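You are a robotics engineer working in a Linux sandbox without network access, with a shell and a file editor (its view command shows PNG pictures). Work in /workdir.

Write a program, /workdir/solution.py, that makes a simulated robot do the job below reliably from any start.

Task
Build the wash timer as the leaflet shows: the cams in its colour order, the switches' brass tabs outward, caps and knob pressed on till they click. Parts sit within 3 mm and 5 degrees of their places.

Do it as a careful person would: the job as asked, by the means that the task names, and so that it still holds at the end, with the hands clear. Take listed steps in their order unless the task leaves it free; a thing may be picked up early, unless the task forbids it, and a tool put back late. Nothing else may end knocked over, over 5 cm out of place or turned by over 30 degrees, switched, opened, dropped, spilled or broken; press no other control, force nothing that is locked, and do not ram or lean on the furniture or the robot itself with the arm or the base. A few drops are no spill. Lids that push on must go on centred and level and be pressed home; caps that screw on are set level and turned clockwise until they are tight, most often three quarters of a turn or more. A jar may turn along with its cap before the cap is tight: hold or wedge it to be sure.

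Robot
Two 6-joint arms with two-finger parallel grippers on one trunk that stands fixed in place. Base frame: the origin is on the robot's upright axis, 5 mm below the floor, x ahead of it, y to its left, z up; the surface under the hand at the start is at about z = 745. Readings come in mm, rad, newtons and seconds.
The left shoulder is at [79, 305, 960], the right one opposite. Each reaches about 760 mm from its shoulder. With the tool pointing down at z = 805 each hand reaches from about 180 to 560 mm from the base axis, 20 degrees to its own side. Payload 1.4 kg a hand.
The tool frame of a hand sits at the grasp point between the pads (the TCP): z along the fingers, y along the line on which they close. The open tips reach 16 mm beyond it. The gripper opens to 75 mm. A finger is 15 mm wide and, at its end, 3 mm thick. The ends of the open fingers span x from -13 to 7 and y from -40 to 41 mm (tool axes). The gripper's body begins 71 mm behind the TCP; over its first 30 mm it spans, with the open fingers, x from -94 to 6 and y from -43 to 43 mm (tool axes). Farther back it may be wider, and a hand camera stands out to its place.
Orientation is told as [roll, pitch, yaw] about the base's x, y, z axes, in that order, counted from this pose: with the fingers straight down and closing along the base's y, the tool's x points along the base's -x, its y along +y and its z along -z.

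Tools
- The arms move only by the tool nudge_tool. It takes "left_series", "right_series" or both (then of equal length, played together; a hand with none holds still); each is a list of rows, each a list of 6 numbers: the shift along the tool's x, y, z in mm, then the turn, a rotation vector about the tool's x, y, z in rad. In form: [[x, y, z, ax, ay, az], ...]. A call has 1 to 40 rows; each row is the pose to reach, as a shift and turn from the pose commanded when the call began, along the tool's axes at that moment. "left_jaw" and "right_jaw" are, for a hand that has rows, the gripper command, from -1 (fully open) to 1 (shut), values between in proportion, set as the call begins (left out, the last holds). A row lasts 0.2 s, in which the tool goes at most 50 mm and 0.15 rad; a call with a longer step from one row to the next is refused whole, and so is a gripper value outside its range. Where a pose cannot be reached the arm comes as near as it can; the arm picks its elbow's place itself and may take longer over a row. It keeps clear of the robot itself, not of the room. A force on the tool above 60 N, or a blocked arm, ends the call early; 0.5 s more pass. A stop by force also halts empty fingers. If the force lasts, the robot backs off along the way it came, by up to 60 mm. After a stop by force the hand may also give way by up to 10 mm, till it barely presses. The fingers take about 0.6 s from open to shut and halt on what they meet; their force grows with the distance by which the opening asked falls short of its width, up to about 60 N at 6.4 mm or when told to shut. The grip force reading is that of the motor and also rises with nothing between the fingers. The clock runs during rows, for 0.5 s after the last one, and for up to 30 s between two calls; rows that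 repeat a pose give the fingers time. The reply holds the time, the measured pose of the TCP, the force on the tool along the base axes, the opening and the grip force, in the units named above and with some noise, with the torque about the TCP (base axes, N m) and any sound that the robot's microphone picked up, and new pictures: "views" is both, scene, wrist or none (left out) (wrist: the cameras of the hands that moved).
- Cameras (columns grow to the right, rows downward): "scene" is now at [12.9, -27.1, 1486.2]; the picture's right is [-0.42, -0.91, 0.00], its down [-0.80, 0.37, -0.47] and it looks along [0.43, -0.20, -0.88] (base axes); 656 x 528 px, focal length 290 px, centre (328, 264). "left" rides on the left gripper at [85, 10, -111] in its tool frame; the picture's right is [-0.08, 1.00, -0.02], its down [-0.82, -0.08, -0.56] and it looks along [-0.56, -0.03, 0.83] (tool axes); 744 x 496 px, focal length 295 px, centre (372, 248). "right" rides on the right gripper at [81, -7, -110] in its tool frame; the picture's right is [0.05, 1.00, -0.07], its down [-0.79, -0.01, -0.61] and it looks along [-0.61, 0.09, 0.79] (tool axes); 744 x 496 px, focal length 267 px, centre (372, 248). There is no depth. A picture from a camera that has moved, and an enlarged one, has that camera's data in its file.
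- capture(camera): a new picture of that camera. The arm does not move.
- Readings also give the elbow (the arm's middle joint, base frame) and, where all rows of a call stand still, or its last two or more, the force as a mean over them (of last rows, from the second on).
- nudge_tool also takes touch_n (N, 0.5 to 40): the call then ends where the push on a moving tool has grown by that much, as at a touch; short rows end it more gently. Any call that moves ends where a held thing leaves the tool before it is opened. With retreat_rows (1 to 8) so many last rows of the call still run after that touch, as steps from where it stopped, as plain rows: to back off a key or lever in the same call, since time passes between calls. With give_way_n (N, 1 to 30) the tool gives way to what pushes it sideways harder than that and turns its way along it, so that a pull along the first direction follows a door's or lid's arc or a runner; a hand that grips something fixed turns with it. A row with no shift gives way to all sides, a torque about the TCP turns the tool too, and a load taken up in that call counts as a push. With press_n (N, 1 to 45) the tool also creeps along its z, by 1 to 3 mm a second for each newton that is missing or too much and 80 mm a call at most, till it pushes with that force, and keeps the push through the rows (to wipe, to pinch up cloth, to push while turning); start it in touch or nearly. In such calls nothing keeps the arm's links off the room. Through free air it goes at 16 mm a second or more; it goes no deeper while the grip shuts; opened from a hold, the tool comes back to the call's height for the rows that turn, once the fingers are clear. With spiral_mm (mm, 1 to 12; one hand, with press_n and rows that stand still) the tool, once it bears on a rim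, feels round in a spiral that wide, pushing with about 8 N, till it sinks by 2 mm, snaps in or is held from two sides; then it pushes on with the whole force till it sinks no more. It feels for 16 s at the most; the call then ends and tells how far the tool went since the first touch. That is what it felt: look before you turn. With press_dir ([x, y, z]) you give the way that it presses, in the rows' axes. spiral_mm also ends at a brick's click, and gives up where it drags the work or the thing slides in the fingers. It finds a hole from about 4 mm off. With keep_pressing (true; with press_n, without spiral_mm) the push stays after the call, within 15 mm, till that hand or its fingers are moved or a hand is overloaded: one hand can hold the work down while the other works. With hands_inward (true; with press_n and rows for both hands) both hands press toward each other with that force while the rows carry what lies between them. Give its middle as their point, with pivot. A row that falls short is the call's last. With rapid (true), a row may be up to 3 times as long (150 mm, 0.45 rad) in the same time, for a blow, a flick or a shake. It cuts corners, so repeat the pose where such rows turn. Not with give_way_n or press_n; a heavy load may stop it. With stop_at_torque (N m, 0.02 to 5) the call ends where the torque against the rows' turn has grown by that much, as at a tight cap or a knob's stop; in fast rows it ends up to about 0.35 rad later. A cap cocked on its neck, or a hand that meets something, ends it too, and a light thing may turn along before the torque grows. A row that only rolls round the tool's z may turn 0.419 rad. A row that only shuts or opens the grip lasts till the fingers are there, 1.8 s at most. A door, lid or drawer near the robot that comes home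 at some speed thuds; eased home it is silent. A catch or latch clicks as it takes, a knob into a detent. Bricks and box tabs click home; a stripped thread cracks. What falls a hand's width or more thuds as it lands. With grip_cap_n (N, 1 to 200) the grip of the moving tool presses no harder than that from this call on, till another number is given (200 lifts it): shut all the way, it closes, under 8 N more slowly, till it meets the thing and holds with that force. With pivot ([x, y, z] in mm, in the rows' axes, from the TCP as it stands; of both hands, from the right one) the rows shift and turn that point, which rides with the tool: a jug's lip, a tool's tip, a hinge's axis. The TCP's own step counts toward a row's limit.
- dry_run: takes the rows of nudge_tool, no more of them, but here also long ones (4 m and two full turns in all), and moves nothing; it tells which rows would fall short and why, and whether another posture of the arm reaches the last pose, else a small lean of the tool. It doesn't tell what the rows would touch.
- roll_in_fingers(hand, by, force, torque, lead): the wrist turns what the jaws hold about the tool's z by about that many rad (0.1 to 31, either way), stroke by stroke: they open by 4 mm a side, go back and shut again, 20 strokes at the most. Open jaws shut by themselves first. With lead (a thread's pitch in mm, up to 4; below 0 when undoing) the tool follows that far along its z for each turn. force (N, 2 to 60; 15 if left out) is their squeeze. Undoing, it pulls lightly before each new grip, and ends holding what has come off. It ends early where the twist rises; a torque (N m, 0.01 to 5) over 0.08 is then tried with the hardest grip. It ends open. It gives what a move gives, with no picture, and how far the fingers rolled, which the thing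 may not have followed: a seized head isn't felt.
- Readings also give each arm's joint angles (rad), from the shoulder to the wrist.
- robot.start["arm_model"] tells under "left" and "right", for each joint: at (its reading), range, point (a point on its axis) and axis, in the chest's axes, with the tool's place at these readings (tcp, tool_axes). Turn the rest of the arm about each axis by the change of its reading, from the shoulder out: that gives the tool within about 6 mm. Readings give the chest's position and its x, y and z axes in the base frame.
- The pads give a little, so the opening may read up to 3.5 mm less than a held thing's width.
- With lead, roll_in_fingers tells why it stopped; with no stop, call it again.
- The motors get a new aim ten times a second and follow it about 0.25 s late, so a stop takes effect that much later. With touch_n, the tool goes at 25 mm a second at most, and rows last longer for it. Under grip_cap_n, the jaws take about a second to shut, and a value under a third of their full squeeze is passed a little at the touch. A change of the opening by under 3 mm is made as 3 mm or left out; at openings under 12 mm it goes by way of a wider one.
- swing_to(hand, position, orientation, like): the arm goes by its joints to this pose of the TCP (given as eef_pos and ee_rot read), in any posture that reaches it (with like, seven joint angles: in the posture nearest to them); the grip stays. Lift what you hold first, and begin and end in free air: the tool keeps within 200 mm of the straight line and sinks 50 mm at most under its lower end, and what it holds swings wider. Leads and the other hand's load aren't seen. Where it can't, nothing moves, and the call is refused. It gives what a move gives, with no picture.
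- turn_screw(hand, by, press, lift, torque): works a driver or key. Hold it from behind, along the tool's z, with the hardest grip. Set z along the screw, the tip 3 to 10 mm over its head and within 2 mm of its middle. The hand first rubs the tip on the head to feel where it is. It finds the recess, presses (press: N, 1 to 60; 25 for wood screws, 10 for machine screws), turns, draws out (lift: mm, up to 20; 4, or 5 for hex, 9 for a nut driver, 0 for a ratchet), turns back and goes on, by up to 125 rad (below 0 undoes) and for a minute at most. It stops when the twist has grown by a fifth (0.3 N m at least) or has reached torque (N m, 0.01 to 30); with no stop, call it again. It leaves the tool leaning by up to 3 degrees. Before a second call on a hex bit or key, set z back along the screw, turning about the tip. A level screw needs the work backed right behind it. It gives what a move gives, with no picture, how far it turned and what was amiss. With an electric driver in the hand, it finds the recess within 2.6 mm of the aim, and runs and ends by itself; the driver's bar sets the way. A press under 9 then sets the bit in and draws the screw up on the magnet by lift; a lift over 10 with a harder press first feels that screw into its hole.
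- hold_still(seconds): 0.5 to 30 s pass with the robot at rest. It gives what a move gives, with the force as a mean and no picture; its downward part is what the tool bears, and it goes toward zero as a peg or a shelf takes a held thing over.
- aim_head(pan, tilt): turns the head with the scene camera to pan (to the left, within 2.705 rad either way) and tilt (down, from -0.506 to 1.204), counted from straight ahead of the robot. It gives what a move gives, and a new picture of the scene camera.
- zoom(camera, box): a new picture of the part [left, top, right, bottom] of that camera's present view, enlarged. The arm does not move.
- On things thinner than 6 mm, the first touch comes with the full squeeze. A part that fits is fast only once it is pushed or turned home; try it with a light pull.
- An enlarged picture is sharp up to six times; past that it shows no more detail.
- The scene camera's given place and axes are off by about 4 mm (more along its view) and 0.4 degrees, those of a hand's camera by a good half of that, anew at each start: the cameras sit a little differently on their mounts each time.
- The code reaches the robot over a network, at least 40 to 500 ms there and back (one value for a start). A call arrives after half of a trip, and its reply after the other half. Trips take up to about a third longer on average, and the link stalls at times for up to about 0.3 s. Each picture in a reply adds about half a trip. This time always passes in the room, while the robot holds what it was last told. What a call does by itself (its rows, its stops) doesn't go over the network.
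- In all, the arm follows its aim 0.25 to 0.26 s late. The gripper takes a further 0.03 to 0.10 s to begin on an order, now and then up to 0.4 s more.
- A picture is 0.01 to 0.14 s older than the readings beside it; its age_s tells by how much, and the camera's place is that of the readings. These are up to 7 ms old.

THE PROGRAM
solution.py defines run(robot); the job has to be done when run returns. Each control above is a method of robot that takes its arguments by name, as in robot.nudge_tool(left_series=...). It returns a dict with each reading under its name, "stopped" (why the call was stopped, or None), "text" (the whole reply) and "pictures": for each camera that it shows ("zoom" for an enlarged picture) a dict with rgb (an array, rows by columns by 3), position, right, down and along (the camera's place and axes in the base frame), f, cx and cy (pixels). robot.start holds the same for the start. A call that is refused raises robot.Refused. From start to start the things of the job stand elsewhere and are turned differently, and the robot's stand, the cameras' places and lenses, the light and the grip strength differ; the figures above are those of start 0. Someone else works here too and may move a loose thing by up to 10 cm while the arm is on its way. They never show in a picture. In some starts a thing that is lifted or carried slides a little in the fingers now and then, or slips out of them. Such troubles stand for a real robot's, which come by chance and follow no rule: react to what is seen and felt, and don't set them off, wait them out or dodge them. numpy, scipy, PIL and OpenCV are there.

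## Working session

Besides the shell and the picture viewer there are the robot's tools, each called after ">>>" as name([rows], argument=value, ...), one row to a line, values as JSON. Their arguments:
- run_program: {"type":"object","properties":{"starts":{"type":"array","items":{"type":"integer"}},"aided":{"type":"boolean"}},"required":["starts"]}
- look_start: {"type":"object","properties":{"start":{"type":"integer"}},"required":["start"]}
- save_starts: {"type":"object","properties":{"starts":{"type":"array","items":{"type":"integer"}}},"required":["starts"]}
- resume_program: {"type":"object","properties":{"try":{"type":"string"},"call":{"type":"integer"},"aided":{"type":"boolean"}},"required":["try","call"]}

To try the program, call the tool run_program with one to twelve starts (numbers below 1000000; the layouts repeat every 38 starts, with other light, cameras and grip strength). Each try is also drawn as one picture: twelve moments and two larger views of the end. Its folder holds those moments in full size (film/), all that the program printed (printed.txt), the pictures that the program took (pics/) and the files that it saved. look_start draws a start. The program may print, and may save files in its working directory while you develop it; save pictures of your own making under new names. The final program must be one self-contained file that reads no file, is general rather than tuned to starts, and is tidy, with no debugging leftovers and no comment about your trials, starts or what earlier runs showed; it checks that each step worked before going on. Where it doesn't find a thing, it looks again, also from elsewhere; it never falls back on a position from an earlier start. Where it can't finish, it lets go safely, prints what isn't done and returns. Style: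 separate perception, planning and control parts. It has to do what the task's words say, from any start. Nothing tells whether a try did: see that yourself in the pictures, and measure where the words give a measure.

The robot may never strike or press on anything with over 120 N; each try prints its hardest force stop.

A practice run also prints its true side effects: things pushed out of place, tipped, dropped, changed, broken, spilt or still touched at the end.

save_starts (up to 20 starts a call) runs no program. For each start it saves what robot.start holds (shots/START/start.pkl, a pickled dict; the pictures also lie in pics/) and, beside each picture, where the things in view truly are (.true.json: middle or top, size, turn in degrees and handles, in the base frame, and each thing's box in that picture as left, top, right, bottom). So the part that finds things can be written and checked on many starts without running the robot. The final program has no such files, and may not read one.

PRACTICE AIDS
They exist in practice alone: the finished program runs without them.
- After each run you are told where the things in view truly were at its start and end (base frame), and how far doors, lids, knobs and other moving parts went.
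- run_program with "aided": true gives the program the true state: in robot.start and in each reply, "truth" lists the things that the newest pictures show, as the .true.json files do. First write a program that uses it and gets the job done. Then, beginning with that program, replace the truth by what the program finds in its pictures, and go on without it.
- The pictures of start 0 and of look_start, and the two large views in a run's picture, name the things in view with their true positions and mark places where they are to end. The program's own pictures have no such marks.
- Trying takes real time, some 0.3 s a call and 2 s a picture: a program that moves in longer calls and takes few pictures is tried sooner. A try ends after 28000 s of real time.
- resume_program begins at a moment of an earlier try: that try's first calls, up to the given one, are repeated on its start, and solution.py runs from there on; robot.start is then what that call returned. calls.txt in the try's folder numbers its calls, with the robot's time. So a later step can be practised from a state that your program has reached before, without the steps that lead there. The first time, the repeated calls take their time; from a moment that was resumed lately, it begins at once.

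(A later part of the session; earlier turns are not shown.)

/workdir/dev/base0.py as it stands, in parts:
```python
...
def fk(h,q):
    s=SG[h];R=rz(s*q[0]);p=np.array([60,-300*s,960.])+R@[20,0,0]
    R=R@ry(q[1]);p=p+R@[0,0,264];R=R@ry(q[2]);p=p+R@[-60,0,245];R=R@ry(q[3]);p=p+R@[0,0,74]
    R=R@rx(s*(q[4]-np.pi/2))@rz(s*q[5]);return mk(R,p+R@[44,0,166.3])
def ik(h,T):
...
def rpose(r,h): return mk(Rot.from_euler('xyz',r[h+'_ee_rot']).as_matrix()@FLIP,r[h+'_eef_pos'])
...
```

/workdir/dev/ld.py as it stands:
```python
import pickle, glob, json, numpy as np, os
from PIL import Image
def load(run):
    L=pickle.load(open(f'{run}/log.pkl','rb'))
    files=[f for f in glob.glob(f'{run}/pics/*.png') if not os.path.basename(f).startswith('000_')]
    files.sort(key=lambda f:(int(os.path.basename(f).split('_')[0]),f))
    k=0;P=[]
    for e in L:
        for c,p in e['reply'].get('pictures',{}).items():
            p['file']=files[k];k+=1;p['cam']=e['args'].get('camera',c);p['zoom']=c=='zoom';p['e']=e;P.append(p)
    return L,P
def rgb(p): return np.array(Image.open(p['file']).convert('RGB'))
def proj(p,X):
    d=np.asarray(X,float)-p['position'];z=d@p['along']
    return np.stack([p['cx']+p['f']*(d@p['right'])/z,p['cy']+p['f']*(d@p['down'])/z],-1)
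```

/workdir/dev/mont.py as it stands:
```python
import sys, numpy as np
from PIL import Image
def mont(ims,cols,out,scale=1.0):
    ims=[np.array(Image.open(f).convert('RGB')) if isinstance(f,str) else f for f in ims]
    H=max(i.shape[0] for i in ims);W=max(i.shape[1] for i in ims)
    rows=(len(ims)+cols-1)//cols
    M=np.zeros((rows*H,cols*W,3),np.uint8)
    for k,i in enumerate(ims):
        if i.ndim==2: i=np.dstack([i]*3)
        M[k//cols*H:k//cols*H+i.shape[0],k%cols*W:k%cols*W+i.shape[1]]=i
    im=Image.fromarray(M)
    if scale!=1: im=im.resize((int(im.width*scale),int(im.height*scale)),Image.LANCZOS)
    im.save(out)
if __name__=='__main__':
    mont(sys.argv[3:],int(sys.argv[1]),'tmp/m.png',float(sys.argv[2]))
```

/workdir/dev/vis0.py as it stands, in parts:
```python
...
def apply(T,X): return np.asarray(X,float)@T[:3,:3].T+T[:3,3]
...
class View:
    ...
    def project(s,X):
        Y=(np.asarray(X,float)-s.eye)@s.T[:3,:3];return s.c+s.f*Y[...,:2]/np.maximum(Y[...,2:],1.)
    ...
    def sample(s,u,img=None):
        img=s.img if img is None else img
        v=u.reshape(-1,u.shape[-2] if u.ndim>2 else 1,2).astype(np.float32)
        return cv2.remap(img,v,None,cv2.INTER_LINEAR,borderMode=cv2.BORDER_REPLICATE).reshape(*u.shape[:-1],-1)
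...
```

>>> run_program(starts=[0,6,7,11,12,13,14,15,16,17,18,19], aided=true)

```text
start 0: the program ran to its end; ended at 5 s after 11 calls; force stops 0; side effects: none; picture: runs/008_start0/film.png
truly, at the start (base frame, mm): timer gearbox middle [458.0, -226.0, 807.0], turned 47.0 degrees; ratchet wheel middle [677.0, 88.0, 753.0], turned 178.0 degrees; red cam middle [613.0, 57.0, 753.0], turned 32.0 degrees; switch block middle [403.0, -457.0, 753.0], turned 124.0 degrees; white cam middle [446.0, 233.0, 749.0], turned 111.0 degrees; switch block middle [248.0, -575.0, 749.0], turned -176.0 degrees; blue cam middle [506.0, 147.0, 753.0], turned -30.0 degrees; switch block middle [363.0, -586.0, 753.0], turned -62.0 degrees; yellow cam middle [469.0, -23.0, 753.0], turned -53.0 degrees; switch block middle [502.0, -497.0, 753.0], turned 80.0 degrees; green cam middle [689.0, 169.0, 749.0], turned -102.0 degrees; switch block middle [303.0, -426.0, 749.0], turned 70.0 degrees; orange cam middle [398.0, 42.0, 749.0], turned 108.0 degrees; switch block middle [436.0, -536.0, 753.0], turned 166.0 degrees; pillar middle [493.0, -420.0, 778.0], turned -87.0 degrees; pillar middle [461.0, -432.0, 778.0], turned 164.0 degrees
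truly, at the end (base frame, mm): timer gearbox middle [458.0, -226.0, 807.0], turned 47.0 degrees; ratchet wheel middle [677.0, 88.0, 753.0], turned 178.0 degrees; red cam middle [613.0, 57.0, 753.0], turned 32.0 degrees; switch block middle [403.0, -457.0, 753.0], turned 124.0 degrees; white cam middle [446.0, 233.0, 749.0], turned 111.0 degrees; switch block middle [248.0, -575.0, 749.0], turned -176.0 degrees; blue cam middle [506.0, 147.0, 753.0], turned -30.0 degrees; switch block middle [363.0, -586.0, 753.0], turned -62.0 degrees; yellow cam middle [469.0, -23.0, 753.0], turned -53.0 degrees; switch block middle [502.0, -497.0, 753.0], turned 80.0 degrees; green cam middle [689.0, 169.0, 749.0], turned -102.0 degrees; switch block middle [303.0, -426.0, 749.0], turned 70.0 degrees; orange cam middle [398.0, 42.0, 749.0], turned 108.0 degrees; switch block middle [436.0, -536.0, 753.0], turned 166.0 degrees; pillar middle [493.0, -420.0, 778.0], turned -87.0 degrees; pillar middle [461.0, -432.0, 778.0], turned 164.0 degrees

start 6: the program ran to its end; ended at 7 s after 11 calls; force stops 0; side effects: none; picture: runs/008_start6/film.png
truly, at the start (base frame, mm): timer gearbox middle [485.0, -183.0, 810.0], turned -74.0 degrees; ratchet wheel middle [441.0, 156.0, 756.0], turned 30.0 degrees; red cam middle [514.0, 175.0, 756.0], turned -101.0 degrees; switch block middle [339.0, -417.0, 752.0], turned 114.0 degrees; white cam middle [349.0, 148.0, 752.0], turned -162.0 degrees; switch block middle [462.0, -499.0, 756.0], turned -173.0 degrees; blue cam middle [603.0, 280.0, 752.0], turned -56.0 degrees; switch block middle [356.0, -537.0, 752.0], turned -163.0 degrees; yellow cam middle [613.0, 127.0, 756.0], turned -174.0 degrees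; switch block middle [524.0, -426.0, 756.0], turned 131.0 degrees; green cam middle [437.0, 27.0, 756.0], turned -79.0 degrees; switch block middle [528.0, -495.0, 756.0], turned 82.0 degrees; orange cam middle [471.0, 265.0, 752.0], turned 87.0 degrees; switch block middle [474.0, -559.0, 756.0], turned 141.0 degrees; pillar middle [529.0, -360.0, 781.0], turned -142.0 degrees; pillar middle [472.0, -365.0, 781.0], turned -123.0 degrees
truly, at the end (base frame, mm): timer gearbox middle [485.0, -183.0, 810.0], turned -74.0 degrees; ratchet wheel middle [441.0, 156.0, 756.0], turned 30.0 degrees; red cam middle [514.0, 175.0, 756.0], turned -101.0 degrees; switch block middle [339.0, -417.0, 752.0], turned 114.0 degrees; white cam middle [349.0, 148.0, 752.0], turned -162.0 degrees; switch block middle [462.0, -499.0, 756.0], turned -173.0 degrees; blue cam middle [603.0, 280.0, 752.0], turned -56.0 degrees; switch block middle [356.0, -537.0, 752.0], turned -163.0 degrees; yellow cam middle [613.0, 127.0, 756.0], turned -174.0 degrees; switch block middle [524.0, -426.0, 756.0], turned 131.0 degrees; green cam middle [437.0, 27.0, 756.0], turned -79.0 degrees; switch block middle [528.0, -495.0, 756.0], turned 82.0 degrees; orange cam middle [471.0, 265.0, 752.0], turned 87.0 degrees; switch block middle [474.0, -559.0, 756.0], turned 141.0 degrees; pillar middle [529.0, -360.0, 781.0], turned -142.0 degrees; pillar middle [472.0, -365.0, 781.0], turned -123.0 degrees

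start 7: the program ran to its end; ended at 8 s after 11 calls; force stops 0; side effects: none; picture: runs/008_start7/film.png
truly, at the start (base frame, mm): timer gearbox middle [491.0, -61.0, 811.0], turned -141.0 degrees; ratchet wheel middle [555.0, 190.0, 757.0], turned 167.0 degrees; red cam middle [457.0, 180.0, 757.0], turned -48.0 degrees; switch block middle [443.0, -373.0, 757.0], turned 45.0 degrees; white cam middle [313.0, 200.0, 753.0], turned -90.0 degrees; switch block middle [469.0, -428.0, 757.0], turned 37.0 degrees; blue cam middle [299.0, 271.0, 753.0], turned -73.0 degrees; switch block middle [535.0, -386.0, 757.0], turned -175.0 degrees; yellow cam middle [384.0, 113.0, 757.0], turned 86.0 degrees; switch block middle [501.0, -340.0, 757.0], turned 110.0 degrees; green cam middle [475.0, 122.0, 757.0], turned 127.0 degrees; switch block middle [384.0, -441.0, 753.0], turned 149.0 degrees; orange cam middle [578.0, 260.0, 757.0], turned -97.0 degrees; switch block middle [549.0, -460.0, 757.0], turned 13.0 degrees; pillar middle [550.0, -252.0, 782.0], turned 84.0 degrees; pillar middle [487.0, -277.0, 782.0], turned 144.0 degrees
truly, at the end (base frame, mm): timer gearbox middle [491.0, -61.0, 811.0], turned -141.0 degrees; ratchet wheel middle [555.0, 190.0, 757.0], turned 167.0 degrees; red cam middle [457.0, 180.0, 757.0], turned -48.0 degrees; switch block middle [443.0, -373.0, 757.0], turned 45.0 degrees; white cam middle [313.0, 200.0, 753.0], turned -90.0 degrees; switch block middle [469.0, -428.0, 757.0], turned 37.0 degrees; blue cam middle [299.0, 271.0, 753.0], turned -73.0 degrees; switch block middle [535.0, -386.0, 757.0], turned -175.0 degrees; yellow cam middle [384.0, 113.0, 757.0], turned 86.0 degrees; switch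 block middle [501.0, -340.0, 757.0], turned 110.0 degrees; green cam middle [475.0, 122.0, 757.0], turned 127.0 degrees; switch block middle [384.0, -441.0, 753.0], turned 149.0 degrees; orange cam middle [578.0, 260.0, 757.0], turned -97.0 degrees; switch block middle [549.0, -460.0, 757.0], turned 13.0 degrees; pillar middle [550.0, -252.0, 782.0], turned 84.0 degrees; pillar middle [487.0, -277.0, 782.0], turned 144.0 degrees

start 11: the program ran to its end; ended at 5 s after 11 calls; force stops 0; side effects: none; picture: runs/008_start11/film.png
truly, at the start (base frame, mm): timer gearbox middle [476.0, 58.0, 793.0], turned 114.0 degrees; ratchet wheel middle [480.0, 396.0, 739.0], turned -106.0 degrees; red cam middle [436.0, 278.0, 739.0], turned 113.0 degrees; switch block middle [471.0, -185.0, 739.0], turned 43.0 degrees; white cam middle [493.0, 535.0, 735.0], turned 149.0 degrees; switch block middle [486.0, -254.0, 739.0], turned -126.0 degrees; blue cam middle [300.0, 484.0, 735.0], turned 3.0 degrees; switch block middle [372.0, -210.0, 735.0], turned -32.0 degrees; yellow cam middle [567.0, 366.0, 739.0], turned 47.0 degrees; switch block middle [528.0, -164.0, 739.0], turned 113.0 degrees; switch block middle [582.0, -231.0, 739.0], turned 65.0 degrees; orange cam middle [320.0, 325.0, 735.0], turned -85.0 degrees; switch block middle [548.0, -290.0, 739.0], turned 45.0 degrees; pillar middle [587.0, -116.0, 764.0], turned 102.0 degrees; pillar middle [502.0, -119.0, 764.0], turned -151.0 degrees; bridge plate middle [659.0, -181.0, 739.0], turned 98.0 degrees
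truly, at the end (base frame, mm): timer gearbox middle [476.0, 58.0, 793.0], turned 114.0 degrees; ratchet wheel middle [480.0, 396.0, 739.0], turned -106.0 degrees; red cam middle [436.0, 278.0, 739.0], turned 113.0 degrees; switch block middle [471.0, -185.0, 739.0], turned 43.0 degrees; white cam middle [493.0, 535.0, 735.0], turned 149.0 degrees; switch block middle [486.0, -254.0, 739.0], turned -126.0 degrees; blue cam middle [300.0, 484.0, 735.0], turned 3.0 degrees; switch block middle [372.0, -210.0, 735.0], turned -32.0 degrees; yellow cam middle [567.0, 366.0, 739.0], turned 47.0 degrees; switch block middle [528.0, -164.0, 739.0], turned 113.0 degrees; green cam middle [563.0, 442.0, 739.0], turned 31.0 degrees; switch block middle [582.0, -231.0, 739.0], turned 65.0 degrees; orange cam middle [320.0, 325.0, 735.0], turned -85.0 degrees; switch block middle [548.0, -290.0, 739.0], turned 45.0 degrees; pillar middle [587.0, -116.0, 764.0], turned 102.0 degrees; pillar middle [502.0, -119.0, 764.0], turned -151.0 degrees

start 12: the program ran to its end; ended at 6 s after 11 calls; force stops 0; side effects: none; picture: runs/008_start12/film.png
truly, at the start (base frame, mm): timer gearbox middle [479.0, 179.0, 801.0], turned 133.0 degrees; ratchet wheel middle [528.0, 328.0, 747.0], turned -94.0 degrees; red cam middle [683.0, 476.0, 747.0], turned 124.0 degrees; switch block middle [380.0, -51.0, 747.0], turned -82.0 degrees; white cam middle [634.0, 391.0, 747.0], turned 177.0 degrees; switch block middle [376.0, -129.0, 747.0], turned -44.0 degrees; blue cam middle [400.0, 438.0, 743.0], turned -11.0 degrees; switch block middle [370.0, -219.0, 747.0], turned 76.0 degrees; yellow cam middle [462.0, 374.0, 747.0], turned -69.0 degrees; switch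 block middle [458.0, -98.0, 747.0], turned 120.0 degrees; switch block middle [423.0, -169.0, 747.0], turned -60.0 degrees; orange cam middle [514.0, 465.0, 747.0], turned 99.0 degrees; switch block middle [493.0, -164.0, 747.0], turned 157.0 degrees; pillar middle [484.0, -46.0, 772.0], turned -133.0 degrees; pillar middle [459.0, -24.0, 772.0], turned 100.0 degrees; bridge plate middle [548.0, -156.0, 747.0], turned 82.0 degrees
truly, at the end (base frame, mm): timer gearbox middle [479.0, 179.0, 801.0], turned 133.0 degrees; ratchet wheel middle [528.0, 328.0, 747.0], turned -94.0 degrees; red cam middle [683.0, 476.0, 747.0], turned 124.0 degrees; switch block middle [380.0, -51.0, 747.0], turned -82.0 degrees; white cam middle [634.0, 391.0, 747.0], turned 177.0 degrees; switch block middle [376.0, -129.0, 747.0], turned -44.0 degrees; blue cam middle [400.0, 438.0, 743.0], turned -11.0 degrees; switch block middle [370.0, -219.0, 747.0], turned 76.0 degrees; yellow cam middle [462.0, 374.0, 747.0], turned -69.0 degrees; switch block middle [458.0, -98.0, 747.0], turned 120.0 degrees; green cam middle [620.0, 458.0, 747.0], turned -86.0 degrees; switch block middle [423.0, -169.0, 747.0], turned -60.0 degrees; orange cam middle [514.0, 465.0, 747.0], turned 99.0 degrees; switch block middle [493.0, -164.0, 747.0], turned 157.0 degrees; pillar middle [484.0, -46.0, 772.0], turned -133.0 degrees; pillar middle [459.0, -24.0, 772.0], turned 100.0 degrees

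start 13: the program ran to its end; ended at 12 s after 11 calls; force stops 0; side effects: none; picture: runs/008_start13/film.png
truly, at the start (base frame, mm): timer gearbox middle [377.0, -135.0, 795.0], turned 175.0 degrees; ratchet wheel middle [414.0, 159.0, 741.0], turned 52.0 degrees; red cam middle [554.0, 112.0, 741.0], turned 35.0 degrees; switch block middle [508.0, -535.0, 741.0], turned 177.0 degrees; white cam middle [365.0, 52.0, 741.0], turned 114.0 degrees; switch block middle [400.0, -385.0, 741.0], turned -19.0 degrees; blue cam middle [313.0, 86.0, 737.0], turned -91.0 degrees; switch block middle [302.0, -449.0, 737.0], turned -78.0 degrees; yellow cam middle [449.0, 58.0, 741.0], turned -23.0 degrees; switch block middle [458.0, -376.0, 741.0], turned 93.0 degrees; green cam middle [487.0, 302.0, 737.0], turned 61.0 degrees; switch block middle [374.0, -521.0, 741.0], turned -17.0 degrees; orange cam middle [566.0, 218.0, 741.0], turned -136.0 degrees; switch block middle [293.0, -529.0, 737.0], turned -33.0 degrees; pillar middle [514.0, -371.0, 766.0], turned 78.0 degrees; pillar middle [477.0, -314.0, 766.0], turned 3.0 degrees
truly, at the end (base frame, mm): timer gearbox middle [377.0, -135.0, 795.0], turned 175.0 degrees; ratchet wheel middle [414.0, 159.0, 741.0], turned 52.0 degrees; red cam middle [554.0, 112.0, 741.0], turned 35.0 degrees; switch block middle [508.0, -535.0, 741.0], turned 177.0 degrees; white cam middle [365.0, 52.0, 741.0], turned 114.0 degrees; switch block middle [400.0, -385.0, 741.0], turned -19.0 degrees; blue cam middle [313.0, 86.0, 737.0], turned -91.0 degrees; switch block middle [302.0, -449.0, 737.0], turned -78.0 degrees; yellow cam middle [449.0, 58.0, 741.0], turned -23.0 degrees; switch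 block middle [458.0, -376.0, 741.0], turned 93.0 degrees; green cam middle [487.0, 302.0, 737.0], turned 61.0 degrees; switch block middle [374.0, -521.0, 741.0], turned -17.0 degrees; orange cam middle [566.0, 218.0, 741.0], turned -136.0 degrees; switch block middle [293.0, -529.0, 737.0], turned -33.0 degrees; pillar middle [514.0, -371.0, 766.0], turned 78.0 degrees; pillar middle [477.0, -314.0, 766.0], turned 3.0 degrees

start 14: the program ran to its end; ended at 6 s after 11 calls; force stops 0; side effects: none; picture: runs/008_start14/film.png
truly, at the start (base frame, mm): timer gearbox middle [488.0, -28.0, 804.0], turned -150.0 degrees; ratchet wheel middle [505.0, 367.0, 750.0], turned -30.0 degrees; red cam middle [538.0, 187.0, 750.0], turned -44.0 degrees; switch block middle [553.0, -257.0, 750.0], turned 114.0 degrees; white cam middle [347.0, 224.0, 746.0], turned -53.0 degrees; switch block middle [581.0, -306.0, 750.0], turned 114.0 degrees; blue cam middle [529.0, 453.0, 746.0], turned 163.0 degrees; switch block middle [475.0, -397.0, 746.0], turned -110.0 degrees; yellow cam middle [452.0, 163.0, 750.0], turned 53.0 degrees; switch block middle [574.0, -377.0, 750.0], turned 36.0 degrees; green cam middle [316.0, 297.0, 746.0], turned 138.0 degrees; switch block middle [661.0, -297.0, 750.0], turned -155.0 degrees; orange cam middle [370.0, 409.0, 746.0], turned -117.0 degrees; switch block middle [451.0, -275.0, 746.0], turned -33.0 degrees; pillar middle [638.0, -206.0, 775.0], turned -124.0 degrees; pillar middle [579.0, -177.0, 775.0], turned 41.0 degrees
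truly, at the end (base frame, mm): timer gearbox middle [488.0, -28.0, 804.0], turned -150.0 degrees; ratchet wheel middle [505.0, 367.0, 750.0], turned -30.0 degrees; red cam middle [538.0, 187.0, 750.0], turned -44.0 degrees; switch block middle [553.0, -257.0, 750.0], turned 114.0 degrees; white cam middle [347.0, 224.0, 746.0], turned -53.0 degrees; switch block middle [581.0, -306.0, 750.0], turned 114.0 degrees; blue cam middle [529.0, 453.0, 746.0], turned 163.0 degrees; switch block middle [475.0, -397.0, 746.0], turned -110.0 degrees; yellow cam middle [452.0, 163.0, 750.0], turned 53.0 degrees; switch block middle [574.0, -377.0, 750.0], turned 36.0 degrees; green cam middle [316.0, 297.0, 746.0], turned 138.0 degrees; switch block middle [661.0, -297.0, 750.0], turned -155.0 degrees; orange cam middle [370.0, 409.0, 746.0], turned -117.0 degrees; switch block middle [451.0, -275.0, 746.0], turned -33.0 degrees; pillar middle [638.0, -206.0, 775.0], turned -124.0 degrees; pillar middle [579.0, -177.0, 775.0], turned 41.0 degrees

start 15: the program ran to its end; ended at 5 s after 11 calls; force stops 0; side effects: none; picture: runs/008_start15/film.png
truly, at the start (base frame, mm): timer gearbox middle [492.0, 18.0, 798.0], turned -119.0 degrees; ratchet wheel middle [698.0, 349.0, 744.0], turned -81.0 degrees; red cam middle [688.0, 244.0, 744.0], turned 82.0 degrees; switch block middle [440.0, -218.0, 744.0], turned 167.0 degrees; white cam middle [585.0, 211.0, 744.0], turned 44.0 degrees; switch block middle [350.0, -221.0, 740.0], turned -158.0 degrees; blue cam middle [458.0, 471.0, 740.0], turned -123.0 degrees; switch block middle [348.0, -324.0, 740.0], turned 176.0 degrees; yellow cam middle [488.0, 233.0, 744.0], turned 21.0 degrees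; switch block middle [585.0, -239.0, 744.0], turned 100.0 degrees; green cam middle [577.0, 293.0, 744.0], turned 50.0 degrees; switch block middle [502.0, -291.0, 744.0], turned 8.0 degrees; orange cam middle [554.0, 461.0, 740.0], turned -152.0 degrees; switch block middle [477.0, -364.0, 744.0], turned 159.0 degrees; pillar middle [548.0, -176.0, 769.0], turned 105.0 degrees; pillar middle [512.0, -180.0, 769.0], turned 38.0 degrees
truly, at the end (base frame, mm): timer gearbox middle [492.0, 18.0, 798.0], turned -119.0 degrees; ratchet wheel middle [698.0, 349.0, 744.0], turned -81.0 degrees; red cam middle [688.0, 244.0, 744.0], turned 82.0 degrees; switch block middle [440.0, -218.0, 744.0], turned 167.0 degrees; white cam middle [585.0, 211.0, 744.0], turned 44.0 degrees; switch block middle [350.0, -221.0, 740.0], turned -158.0 degrees; blue cam middle [458.0, 471.0, 740.0], turned -123.0 degrees; switch block middle [348.0, -324.0, 740.0], turned 176.0 degrees; yellow cam middle [488.0, 233.0, 744.0], turned 21.0 degrees; switch block middle [585.0, -239.0, 744.0], turned 100.0 degrees; green cam middle [577.0, 293.0, 744.0], turned 50.0 degrees; switch block middle [502.0, -291.0, 744.0], turned 8.0 degrees; orange cam middle [554.0, 461.0, 740.0], turned -152.0 degrees; switch block middle [477.0, -364.0, 744.0], turned 159.0 degrees; pillar middle [548.0, -176.0, 769.0], turned 105.0 degrees; pillar middle [512.0, -180.0, 769.0], turned 38.0 degrees

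start 16: the program ran to its end; ended at 9 s after 11 calls; force stops 0; side effects: none; picture: runs/008_start16/film.png
truly, at the start (base frame, mm): timer gearbox middle [497.0, -149.0, 809.0], turned 19.0 degrees; ratchet wheel middle [432.0, 130.0, 755.0], turned -137.0 degrees; red cam middle [528.0, 304.0, 751.0], turned -9.0 degrees; switch block middle [433.0, -387.0, 755.0], turned -28.0 degrees; white cam middle [525.0, 123.0, 755.0], turned 168.0 degrees; switch block middle [374.0, -420.0, 751.0], turned 137.0 degrees; blue cam middle [508.0, 215.0, 755.0], turned 11.0 degrees; switch block middle [445.0, -520.0, 755.0], turned 28.0 degrees; yellow cam middle [432.0, 56.0, 755.0], turned 117.0 degrees; switch block middle [532.0, -425.0, 755.0], turned -130.0 degrees; green cam middle [578.0, 148.0, 755.0], turned 11.0 degrees; switch block middle [352.0, -487.0, 751.0], turned 99.0 degrees; orange cam middle [361.0, 96.0, 751.0], turned -174.0 degrees; switch block middle [495.0, -511.0, 755.0], turned 1.0 degrees; pillar middle [551.0, -362.0, 780.0], turned -122.0 degrees; pillar middle [486.0, -339.0, 780.0], turned 29.0 degrees
truly, at the end (base frame, mm): timer gearbox middle [497.0, -149.0, 809.0], turned 19.0 degrees; ratchet wheel middle [432.0, 130.0, 755.0], turned -137.0 degrees; red cam middle [528.0, 304.0, 751.0], turned -9.0 degrees; switch block middle [433.0, -387.0, 755.0], turned -28.0 degrees; white cam middle [525.0, 123.0, 755.0], turned 168.0 degrees; switch block middle [374.0, -420.0, 751.0], turned 137.0 degrees; blue cam middle [508.0, 215.0, 755.0], turned 11.0 degrees; switch block middle [445.0, -520.0, 755.0], turned 28.0 degrees; yellow cam middle [432.0, 56.0, 755.0], turned 117.0 degrees; switch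 block middle [532.0, -425.0, 755.0], turned -130.0 degrees; green cam middle [578.0, 148.0, 755.0], turned 11.0 degrees; switch block middle [352.0, -487.0, 751.0], turned 99.0 degrees; orange cam middle [361.0, 96.0, 751.0], turned -174.0 degrees; switch block middle [495.0, -511.0, 755.0], turned 1.0 degrees; pillar middle [551.0, -362.0, 780.0], turned -122.0 degrees; pillar middle [486.0, -339.0, 780.0], turned 29.0 degrees

start 17: the program ran to its end; ended at 5 s after 11 calls; force stops 0; side effects: none; picture: runs/008_start17/film.png
truly, at the start (base frame, mm): timer gearbox middle [502.0, -187.0, 799.0], turned -6.0 degrees; ratchet wheel middle [628.0, 10.0, 745.0], turned 58.0 degrees; red cam middle [641.0, 219.0, 741.0], turned 171.0 degrees; switch block middle [378.0, -583.0, 745.0], turned -108.0 degrees; white cam middle [394.0, 78.0, 741.0], turned -30.0 degrees; switch block middle [352.0, -519.0, 745.0], turned -167.0 degrees; blue cam middle [549.0, 73.0, 745.0], turned -87.0 degrees; switch block middle [412.0, -538.0, 745.0], turned -22.0 degrees; yellow cam middle [655.0, 76.0, 745.0], turned 127.0 degrees; switch block middle [456.0, -470.0, 745.0], turned -33.0 degrees; green cam middle [465.0, -14.0, 745.0], turned -148.0 degrees; switch block middle [481.0, -541.0, 745.0], turned -135.0 degrees; orange cam middle [410.0, 161.0, 741.0], turned 131.0 degrees; switch block middle [445.0, -597.0, 745.0], turned -103.0 degrees; pillar middle [498.0, -427.0, 770.0], turned -15.0 degrees; pillar middle [482.0, -392.0, 770.0], turned 27.0 degrees
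truly, at the end (base frame, mm): timer gearbox middle [502.0, -187.0, 799.0], turned -6.0 degrees; ratchet wheel middle [628.0, 10.0, 745.0], turned 58.0 degrees; red cam middle [641.0, 219.0, 741.0], turned 171.0 degrees; switch block middle [378.0, -583.0, 745.0], turned -108.0 degrees; white cam middle [394.0, 78.0, 741.0], turned -30.0 degrees; switch block middle [352.0, -519.0, 745.0], turned -167.0 degrees; blue cam middle [549.0, 73.0, 745.0], turned -87.0 degrees; switch block middle [412.0, -538.0, 745.0], turned -22.0 degrees; yellow cam middle [655.0, 76.0, 745.0], turned 127.0 degrees; switch block middle [456.0, -470.0, 745.0], turned -33.0 degrees; green cam middle [465.0, -14.0, 745.0], turned -148.0 degrees; switch block middle [481.0, -541.0, 745.0], turned -135.0 degrees; orange cam middle [410.0, 161.0, 741.0], turned 131.0 degrees; switch block middle [445.0, -597.0, 745.0], turned -103.0 degrees; pillar middle [498.0, -427.0, 770.0], turned -15.0 degrees; pillar middle [482.0, -392.0, 770.0], turned 27.0 degrees

start 18: the program ran to its end; ended at 9 s after 11 calls; force stops 0; side effects: none; picture: runs/008_start18/film.png
truly, at the start (base frame, mm): timer gearbox middle [453.0, -145.0, 812.0], turned -55.0 degrees; ratchet wheel middle [467.0, 218.0, 758.0], turned -159.0 degrees; red cam middle [257.0, 248.0, 754.0], turned -39.0 degrees; switch block middle [595.0, -463.0, 758.0], turned -13.0 degrees; white cam middle [358.0, 298.0, 754.0], turned -85.0 degrees; switch block middle [367.0, -387.0, 754.0], turned 78.0 degrees; blue cam middle [284.0, 124.0, 754.0], turned -131.0 degrees; switch block middle [457.0, -353.0, 758.0], turned -34.0 degrees; yellow cam middle [465.0, 86.0, 758.0], turned -1.0 degrees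; switch block middle [543.0, -367.0, 758.0], turned -68.0 degrees; green cam middle [384.0, 47.0, 758.0], turned -175.0 degrees; switch block middle [524.0, -438.0, 758.0], turned -94.0 degrees; orange cam middle [351.0, 155.0, 758.0], turned -32.0 degrees; switch block middle [528.0, -501.0, 758.0], turned 143.0 degrees; pillar middle [580.0, -318.0, 783.0], turned -71.0 degrees; pillar middle [496.0, -308.0, 783.0], turned 23.0 degrees
truly, at the end (base frame, mm): timer gearbox middle [453.0, -145.0, 812.0], turned -55.0 degrees; ratchet wheel middle [467.0, 218.0, 758.0], turned -159.0 degrees; red cam middle [257.0, 248.0, 754.0], turned -39.0 degrees; switch block middle [595.0, -463.0, 758.0], turned -13.0 degrees; white cam middle [358.0, 298.0, 754.0], turned -85.0 degrees; switch block middle [367.0, -387.0, 754.0], turned 78.0 degrees; blue cam middle [284.0, 124.0, 754.0], turned -131.0 degrees; switch block middle [457.0, -353.0, 758.0], turned -34.0 degrees; yellow cam middle [465.0, 86.0, 758.0], turned -1.0 degrees; switch block middle [543.0, -367.0, 758.0], turned -68.0 degrees; green cam middle [384.0, 47.0, 758.0], turned -175.0 degrees; switch block middle [524.0, -438.0, 758.0], turned -94.0 degrees; orange cam middle [351.0, 155.0, 758.0], turned -32.0 degrees; switch block middle [528.0, -501.0, 758.0], turned 143.0 degrees; pillar middle [580.0, -318.0, 783.0], turned -71.0 degrees; pillar middle [496.0, -308.0, 783.0], turned 23.0 degrees

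start 19: the program ran to its end; ended at 8 s after 11 calls; force stops 0; side effects: none; picture: runs/008_start19/film.png
truly, at the start (base frame, mm): timer gearbox middle [424.0, -240.0, 807.0], turned 14.0 degrees; ratchet wheel middle [516.0, 22.0, 753.0], turned 76.0 degrees; red cam middle [506.0, 95.0, 753.0], turned -68.0 degrees; switch block middle [228.0, -622.0, 749.0], turned -145.0 degrees; white cam middle [524.0, 177.0, 749.0], turned -117.0 degrees; switch block middle [339.0, -544.0, 753.0], turned -103.0 degrees; blue cam middle [348.0, 122.0, 749.0], turned -173.0 degrees; switch block middle [309.0, -628.0, 753.0], turned -175.0 degrees; yellow cam middle [435.0, -51.0, 753.0], turned 68.0 degrees; switch block middle [234.0, -522.0, 749.0], turned -42.0 degrees; green cam middle [598.0, 61.0, 753.0], turned 154.0 degrees; switch block middle [408.0, -503.0, 753.0], turned -118.0 degrees; orange cam middle [592.0, -10.0, 753.0], turned 109.0 degrees; switch block middle [396.0, -610.0, 753.0], turned -55.0 degrees; pillar middle [453.0, -437.0, 778.0], turned 158.0 degrees; pillar middle [419.0, -429.0, 778.0], turned 39.0 degrees
truly, at the end (base frame, mm): timer gearbox middle [424.0, -240.0, 807.0], turned 14.0 degrees; ratchet wheel middle [516.0, 22.0, 753.0], turned 76.0 degrees; red cam middle [506.0, 95.0, 753.0], turned -68.0 degrees; switch block middle [228.0, -622.0, 749.0], turned -145.0 degrees; white cam middle [524.0, 177.0, 749.0], turned -117.0 degrees; switch block middle [339.0, -544.0, 753.0], turned -103.0 degrees; blue cam middle [348.0, 122.0, 749.0], turned -173.0 degrees; switch block middle [309.0, -628.0, 753.0], turned -175.0 degrees; yellow cam middle [435.0, -51.0, 753.0], turned 68.0 degrees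; switch block middle [234.0, -522.0, 749.0], turned -42.0 degrees; green cam middle [598.0, 61.0, 753.0], turned 154.0 degrees; switch block middle [408.0, -503.0, 753.0], turned -118.0 degrees; orange cam middle [592.0, -10.0, 753.0], turned 109.0 degrees; switch block middle [396.0, -610.0, 753.0], turned -55.0 degrees; pillar middle [453.0, -437.0, 778.0], turned 158.0 degrees; pillar middle [419.0, -429.0, 778.0], turned 39.0 degrees
```

```bash
cd /workdir && cat > dev/mos.py <<'EOF'
import sys; sys.path.insert(0,'dev')
from ld import *
import cv2
from mont import mont
S=[0,6,7,11,12,13,14,15,16,17,18,19]
def mosaic(s,match=True):
    L,P=load(f'runs/008_start{s}');W=rgb(P[0]).astype(np.float32);M=np.zeros((1584,1968,3),np.uint8)
    for k,p in enumerate(P[1:]):
        u,v=p['e']['args']['box'][:2];I=rgb(p).astype(np.float32)
        g=np.median((W[v:v+132,u:u+164]+1)/(cv2.resize(I,(164,132),interpolation=cv2.INTER_AREA)+1),axis=(0,1))
        M[k//3*528:k//3*528+528,k%3*656:k%3*656+656]=np.clip(I*(g if match else 1),0,255)
    q=dict(P[1]);q['rgb']=M;q['truth']=P[0]['e']['reply']['truth'];return q
if __name__=='__main__':
    ims=[]
    for s in S:
        p=mosaic(s);pickle.dump({k:v for k,v in p.items() if k!='e'},open(f'tmp/mos{s}.pkl','wb'))
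        ims.append(p['rgb'][150:1400,100:1850])
    mont(ims[1:5],2,'tmp/m.png',.55)
EOF
python3 dev/mos.py
```

```text
(no output)
```

View /workdir/tmp/m.png

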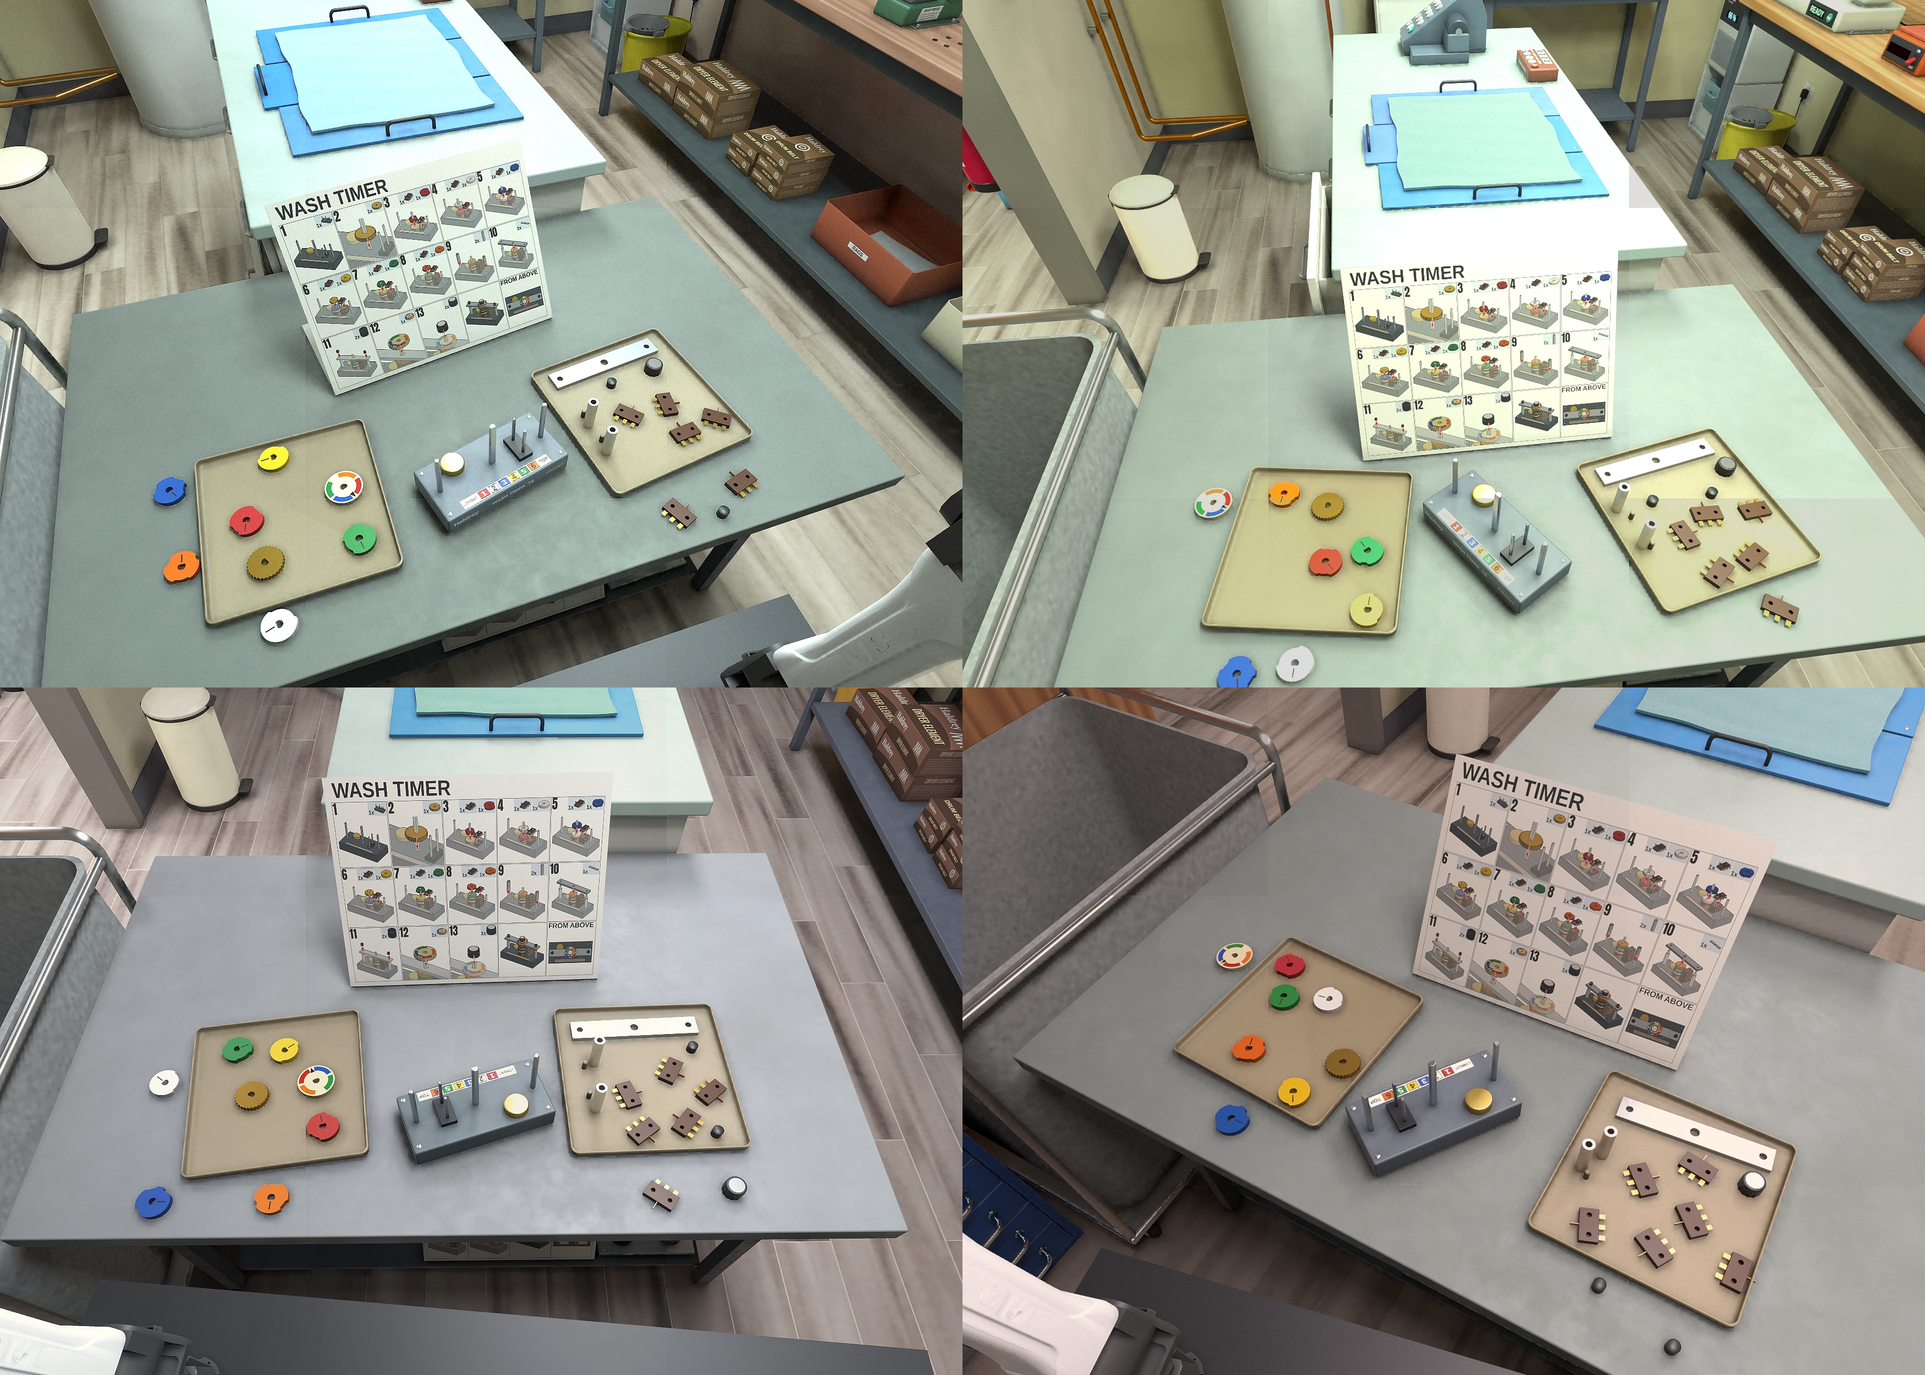

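```bash
cd /workdir
python3 - <<'EOF'
import json,glob,pickle,collections
seen=collections.defaultdict(set)
for f in glob.glob('shots/*/pics/*.true.json'):
    tr=json.load(open(f));tr=tr if isinstance(tr,list) else tr.get('things',tr)
    for t in tr: seen[t['name']].add(tuple(t.get('size',())))
for f in glob.glob('runs/00[4568]*/log.pkl'):
    for e in pickle.load(open(f,'rb')):
        for t in e['reply'].get('truth',[]) or []: seen[t['name']].add(tuple(t.get('size',())))
for k,v in seen.items(): print(k,sorted(v)[:6])
EOF
cat dev/p2.py | head -30; python3 -c "
import sys; sys.path.insert(0,'dev')
from ld import *
L,P=load('runs/005_start2')
print([(p['file'][-12:-4],p['e'].get('tag',''),) for p in P if p['zoom']][-30:]); print(L[-1].keys())"; sed -n 22,43p dev/e3.py
```

```text
timer gearbox [(210.0, 100.0, 124.0)]
ratchet wheel [(50.0, 50.0, 8.0)]
red cam [(44.0, 44.0, 8.0)]
switch block [(32.0, 44.0, 8.0)]
white cam [(44.0, 44.0, 8.0)]
blue cam [(44.0, 44.0, 8.0)]
yellow cam [(44.0, 44.0, 8.0)]
green cam [(44.0, 44.0, 8.0)]
orange cam [(44.0, 44.0, 8.0)]
pillar [(16.0, 16.0, 58.0)]
bridge plate [(204.0, 34.0, 8.0)]
programme dial [(56.0, 56.0, 8.0)]
retaining cap [(16.0, 16.0, 14.0)]
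timer knob [(30.0, 30.0, 18.0)]
import sys; sys.path.insert(0,'dev')
from ld import *; from base0 import *; from mont import mont
exec(open('dev/vis0.py').read())
N={'red':[(23.5,67.5),(203.5,247.5)],'white':[(83.5,187.5)],'yellow':[(133.5,257.5)],'green':[(34,57.5),(163.5,227.5)],'orange':[(63.5,117.5),(193.5,212.5),(313.5,347.5)],'blue':[(3.5,37.5),(113.5,147.5),(303.5,337.5)]}
def outline(n):
    a=np.arange(0,360,1.);r=22+0*a
    for lo,hi in n: r-=2.8*np.clip(((hi-lo)/2-np.abs((a-(lo+hi)/2+180)%360-180))/6+.5,0,1)
    return np.stack([r*np.cos(np.radians(a)),r*np.sin(np.radians(a))],1)
A={}
for s in (1,2,3,4,5,8):
    L,P=load(f'runs/004_start{s}');p=P[2];p['rgb']=rgb(p);v=View(p)
    for t in p['e']['reply']['truth']:
        if 'cam' not in t['name']: continue
        k=t['name'].split()[0];G=mk(rz(np.radians(t['yaw'])),[*t['centre'][:2],t['foot_top_z'][1]])
        m=[Prism('h',dee(5.15,3.15),0,0,30),Prism('l',rect(-.8,-17.3,.8,-5.8),0,0,20),Prism('o',outline(N[k]),0,0,120)]
        G,sc=fit(v,m,slide(v,m,G,20,G[:3,3],blur=1.)[0],[5,5,.1,.001,.001,.1],G[:3,3],reaches=(4,3,2,2))
        an=np.radians(np.arange(0,360,.25));rr=np.arange(24,16,-.08)
        pr=v.sample(v.project(apply(G,np.stack([np.cos(an)*rr[:,None],np.sin(an)*rr[:,None],0*an*rr[:,None]],-1))))
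        A.setdefault(k,[]).append(pr)
ims=[]
for k in A:
    J=np.mean(A[k],0).astype(np.uint8);J[::4,::40]=0;J[:,::360]=0
    r=np.linalg.norm(outline(N[k]),axis=1)
    for i in range(360): J[int((24-r[i])/.08),i*4]=[255,0,255]
    ims.append(J)
mont(ims,1,'tmp/m.png')
[('057_zoom', ''), ('058_zoom', ''), ('060_zoom', ''), ('061_zoom', ''), ('064_zoom', ''), ('066_zoom', ''), ('070_zoom', ''), ('073_zoom', ''), ('075_zoom', ''), ('078_zoom', ''), ('081_zoom', ''), ('083_zoom', ''), ('096_zoom', ''), ('105_zoom', ''), ('108_zoom', ''), ('114_zoom', ''), ('122_zoom', ''), ('127_zoom', ''), ('136_zoom', ''), ('137_zoom', ''), ('139_zoom', ''), ('140_zoom', ''), ('143_zoom', ''), ('145_zoom', ''), ('147_zoom', ''), ('150_zoom', ''), ('154_zoom', ''), ('156_zoom', ''), ('158_zoom', ''), ('161_zoom', '')]
dict_keys(['n', 'name', 'args', 'reply', 'cmd', 'last', 'wall'])
            jline(b,{h:ik(h,down([350,-250*SG[h],z0+200],0))})
            for w in (50,25,0,75):
                b.rows(h,[b.cmd[h]]*4,jaw=1-2*w/75)
                if w<75: b.call('capture',camera=h)
                if w in (0,75): hand_zoom(b,h,b.pose(h)[:3,3],3);zoom_at(b,p,b.pose(h)[:3,3]+[0,0,40],110)
            pts=[np.array(t['centre']) for t in tr if (('cam' in t['name'] or 'ratch' in t['name']) if h=='left' else 'pil' in t['name'])]
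            if h=='right': pts+=[np.array(t['centre']) for t in tr if 'swi' in t['name']][:2]
            if abs(gc[0]-379)<2: pts+=EXTRA[h]
            for X in pts:
                best=None
                for i in range(3000):
                    T=down([*(X[:2]+rng.uniform(-200,200,2)),z0+(70 if h=='left' else 110)],rng.uniform(-3,3),0)
                    u=pix(T,X)
                    if np.linalg.norm(T[:2,3]-gc[:2])<190 or not good(ik(h,T)) or not(120<u[0]<620 and 62<u[1]<180): continue
                    c=np.linalg.norm((T@M)[:2,3]-X[:2])
                    if best is None or c<best[0]: best=c,T
                if best is None: continue
                jline(b,{h:ik(h,best[1])});hand_zoom(b,h,X,4);LOG[-1]['at']=X
            jline(b,{h:ik(h,down([350,-350*SG[h],z0+200],0))})
            jline(b,{h:park(h)})
    finally: b.save()
EXTRA={'left':[np.array([456.0, 99.0, 749.0])],'right':[np.array([516.0, -405.0, 763.0]),np.array([398.0, -410.0, 755.0]),np.array([574.0, -416.0, 749.0]),np.array([579.0, -328.0, 749.0])]}
```

```bash
cd /workdir && python3 - <<'EOF'
import sys; sys.path.insert(0,'dev')
exec(open('dev/base0.py').read());exec(open('dev/vis0.py').read())
from ld import load,rgb
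from mont import mont
D=pickle.load(open('tmp/sweep.pkl','rb'));ims=[]
for s in (1,9):
    L,P=load(f'runs/006_start{s}');p=[p for p in P if 'side' in p['e']][0];p['rgb']=rgb(p);v=View(p)
    dq=np.mean([ik('right',d['Tt'])-ik('right',d['Tr']) for d in D if d['s']==s],0)
    T=fk('right',ik('right',rpose(p['e']['last'],'right'))+dq)
    x,z=np.meshgrid(np.arange(-120,120,1/3),np.arange(-160,40,1/3))
    I=np.clip(v.sample(v.project(apply(T,np.stack([x,0*x,z],-1))))*1.5,0,255).astype(np.uint8)
    I[::60,::6]=[255,0,0];I[::6,::60]=[255,0,0];I[480]=[0,255,0];I[:,360]=[0,255,0];ims.append(I)
mont(ims,2,'tmp/m.png')
EOF
```

```text
(no output)
```

View /workdir/tmp/m.png

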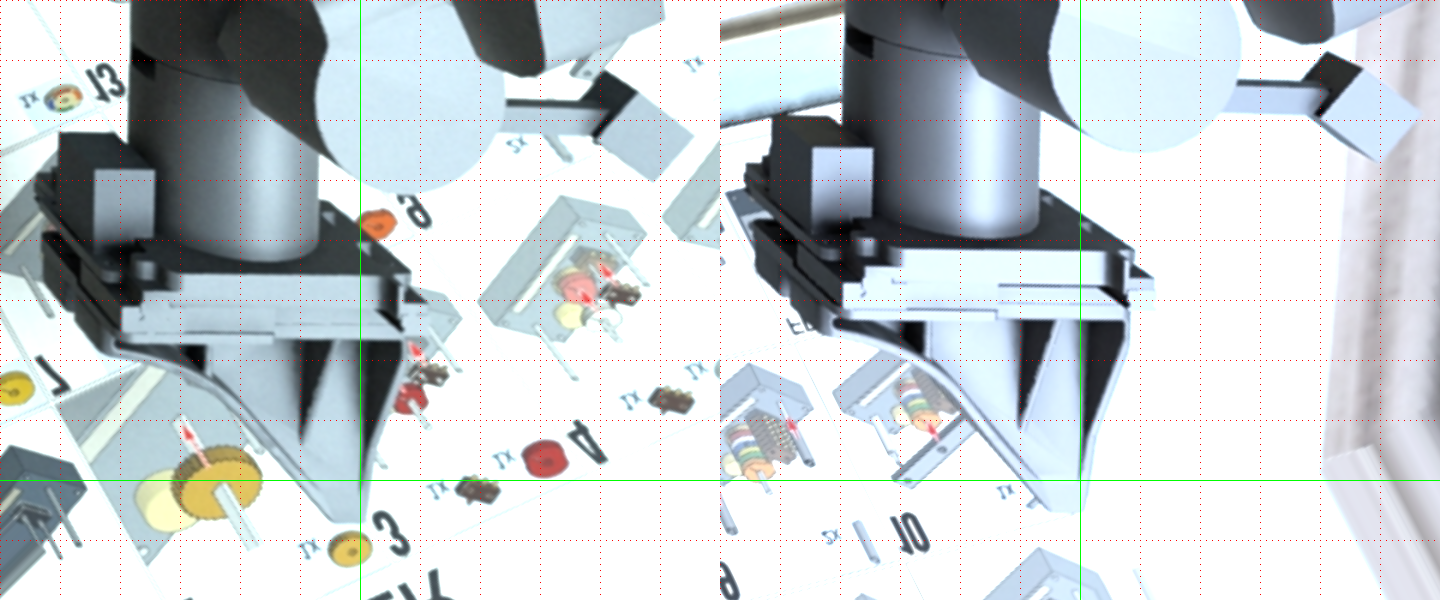

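```bash
cd /workdir && python3 - <<'EOF'
import sys; sys.path.insert(0,'dev')
from ld import *
from mont import mont
L,P=load('runs/005_start2')
Z=[p for p in P if 'at' in p['e']]
for p in Z: 
    d=p['position']-p['e']['at'];print(p['file'][-12:-9],p['e']['at'],round(np.linalg.norm(d)),round(np.degrees(np.arcsin(d[2]/np.linalg.norm(d)))),end='; ')
def crop(p):
    I=rgb(p);return (255*(I[48:448,172:572]/255)**.6).astype(np.uint8)
mont([crop(p) for p in Z if p['file'][-12:-9] in ('154','156','064','083','143','150')],3,'tmp/m.png',1.2)
EOF
```

```text
064 [383. 107. 745.] 177 80; 066 [287. 140. 741.] 173 80; 070 [556. 151. 745.] 180 80; 073 [502. 330. 741.] 166 80; 075 [368. 241. 745.] 169 80; 078 [577. 251. 745.] 178 83; 081 [408. 332. 741.] 171 80; 083 [456.  99. 749.] 175 79; 143 [ 502. -317.  770.] 196 83; 145 [ 420. -303.  770.] 183 83; 147 [ 288. -478.  741.] 214 85; 150 [ 294. -343.  741.] 219 85; 154 [ 516. -405.  763.] 204 84; 156 [ 398. -410.  755.] 196 85; 158 [ 574. -416.  749.] 220 81; 161 [ 579. -328.  749.] 218 85; 
```

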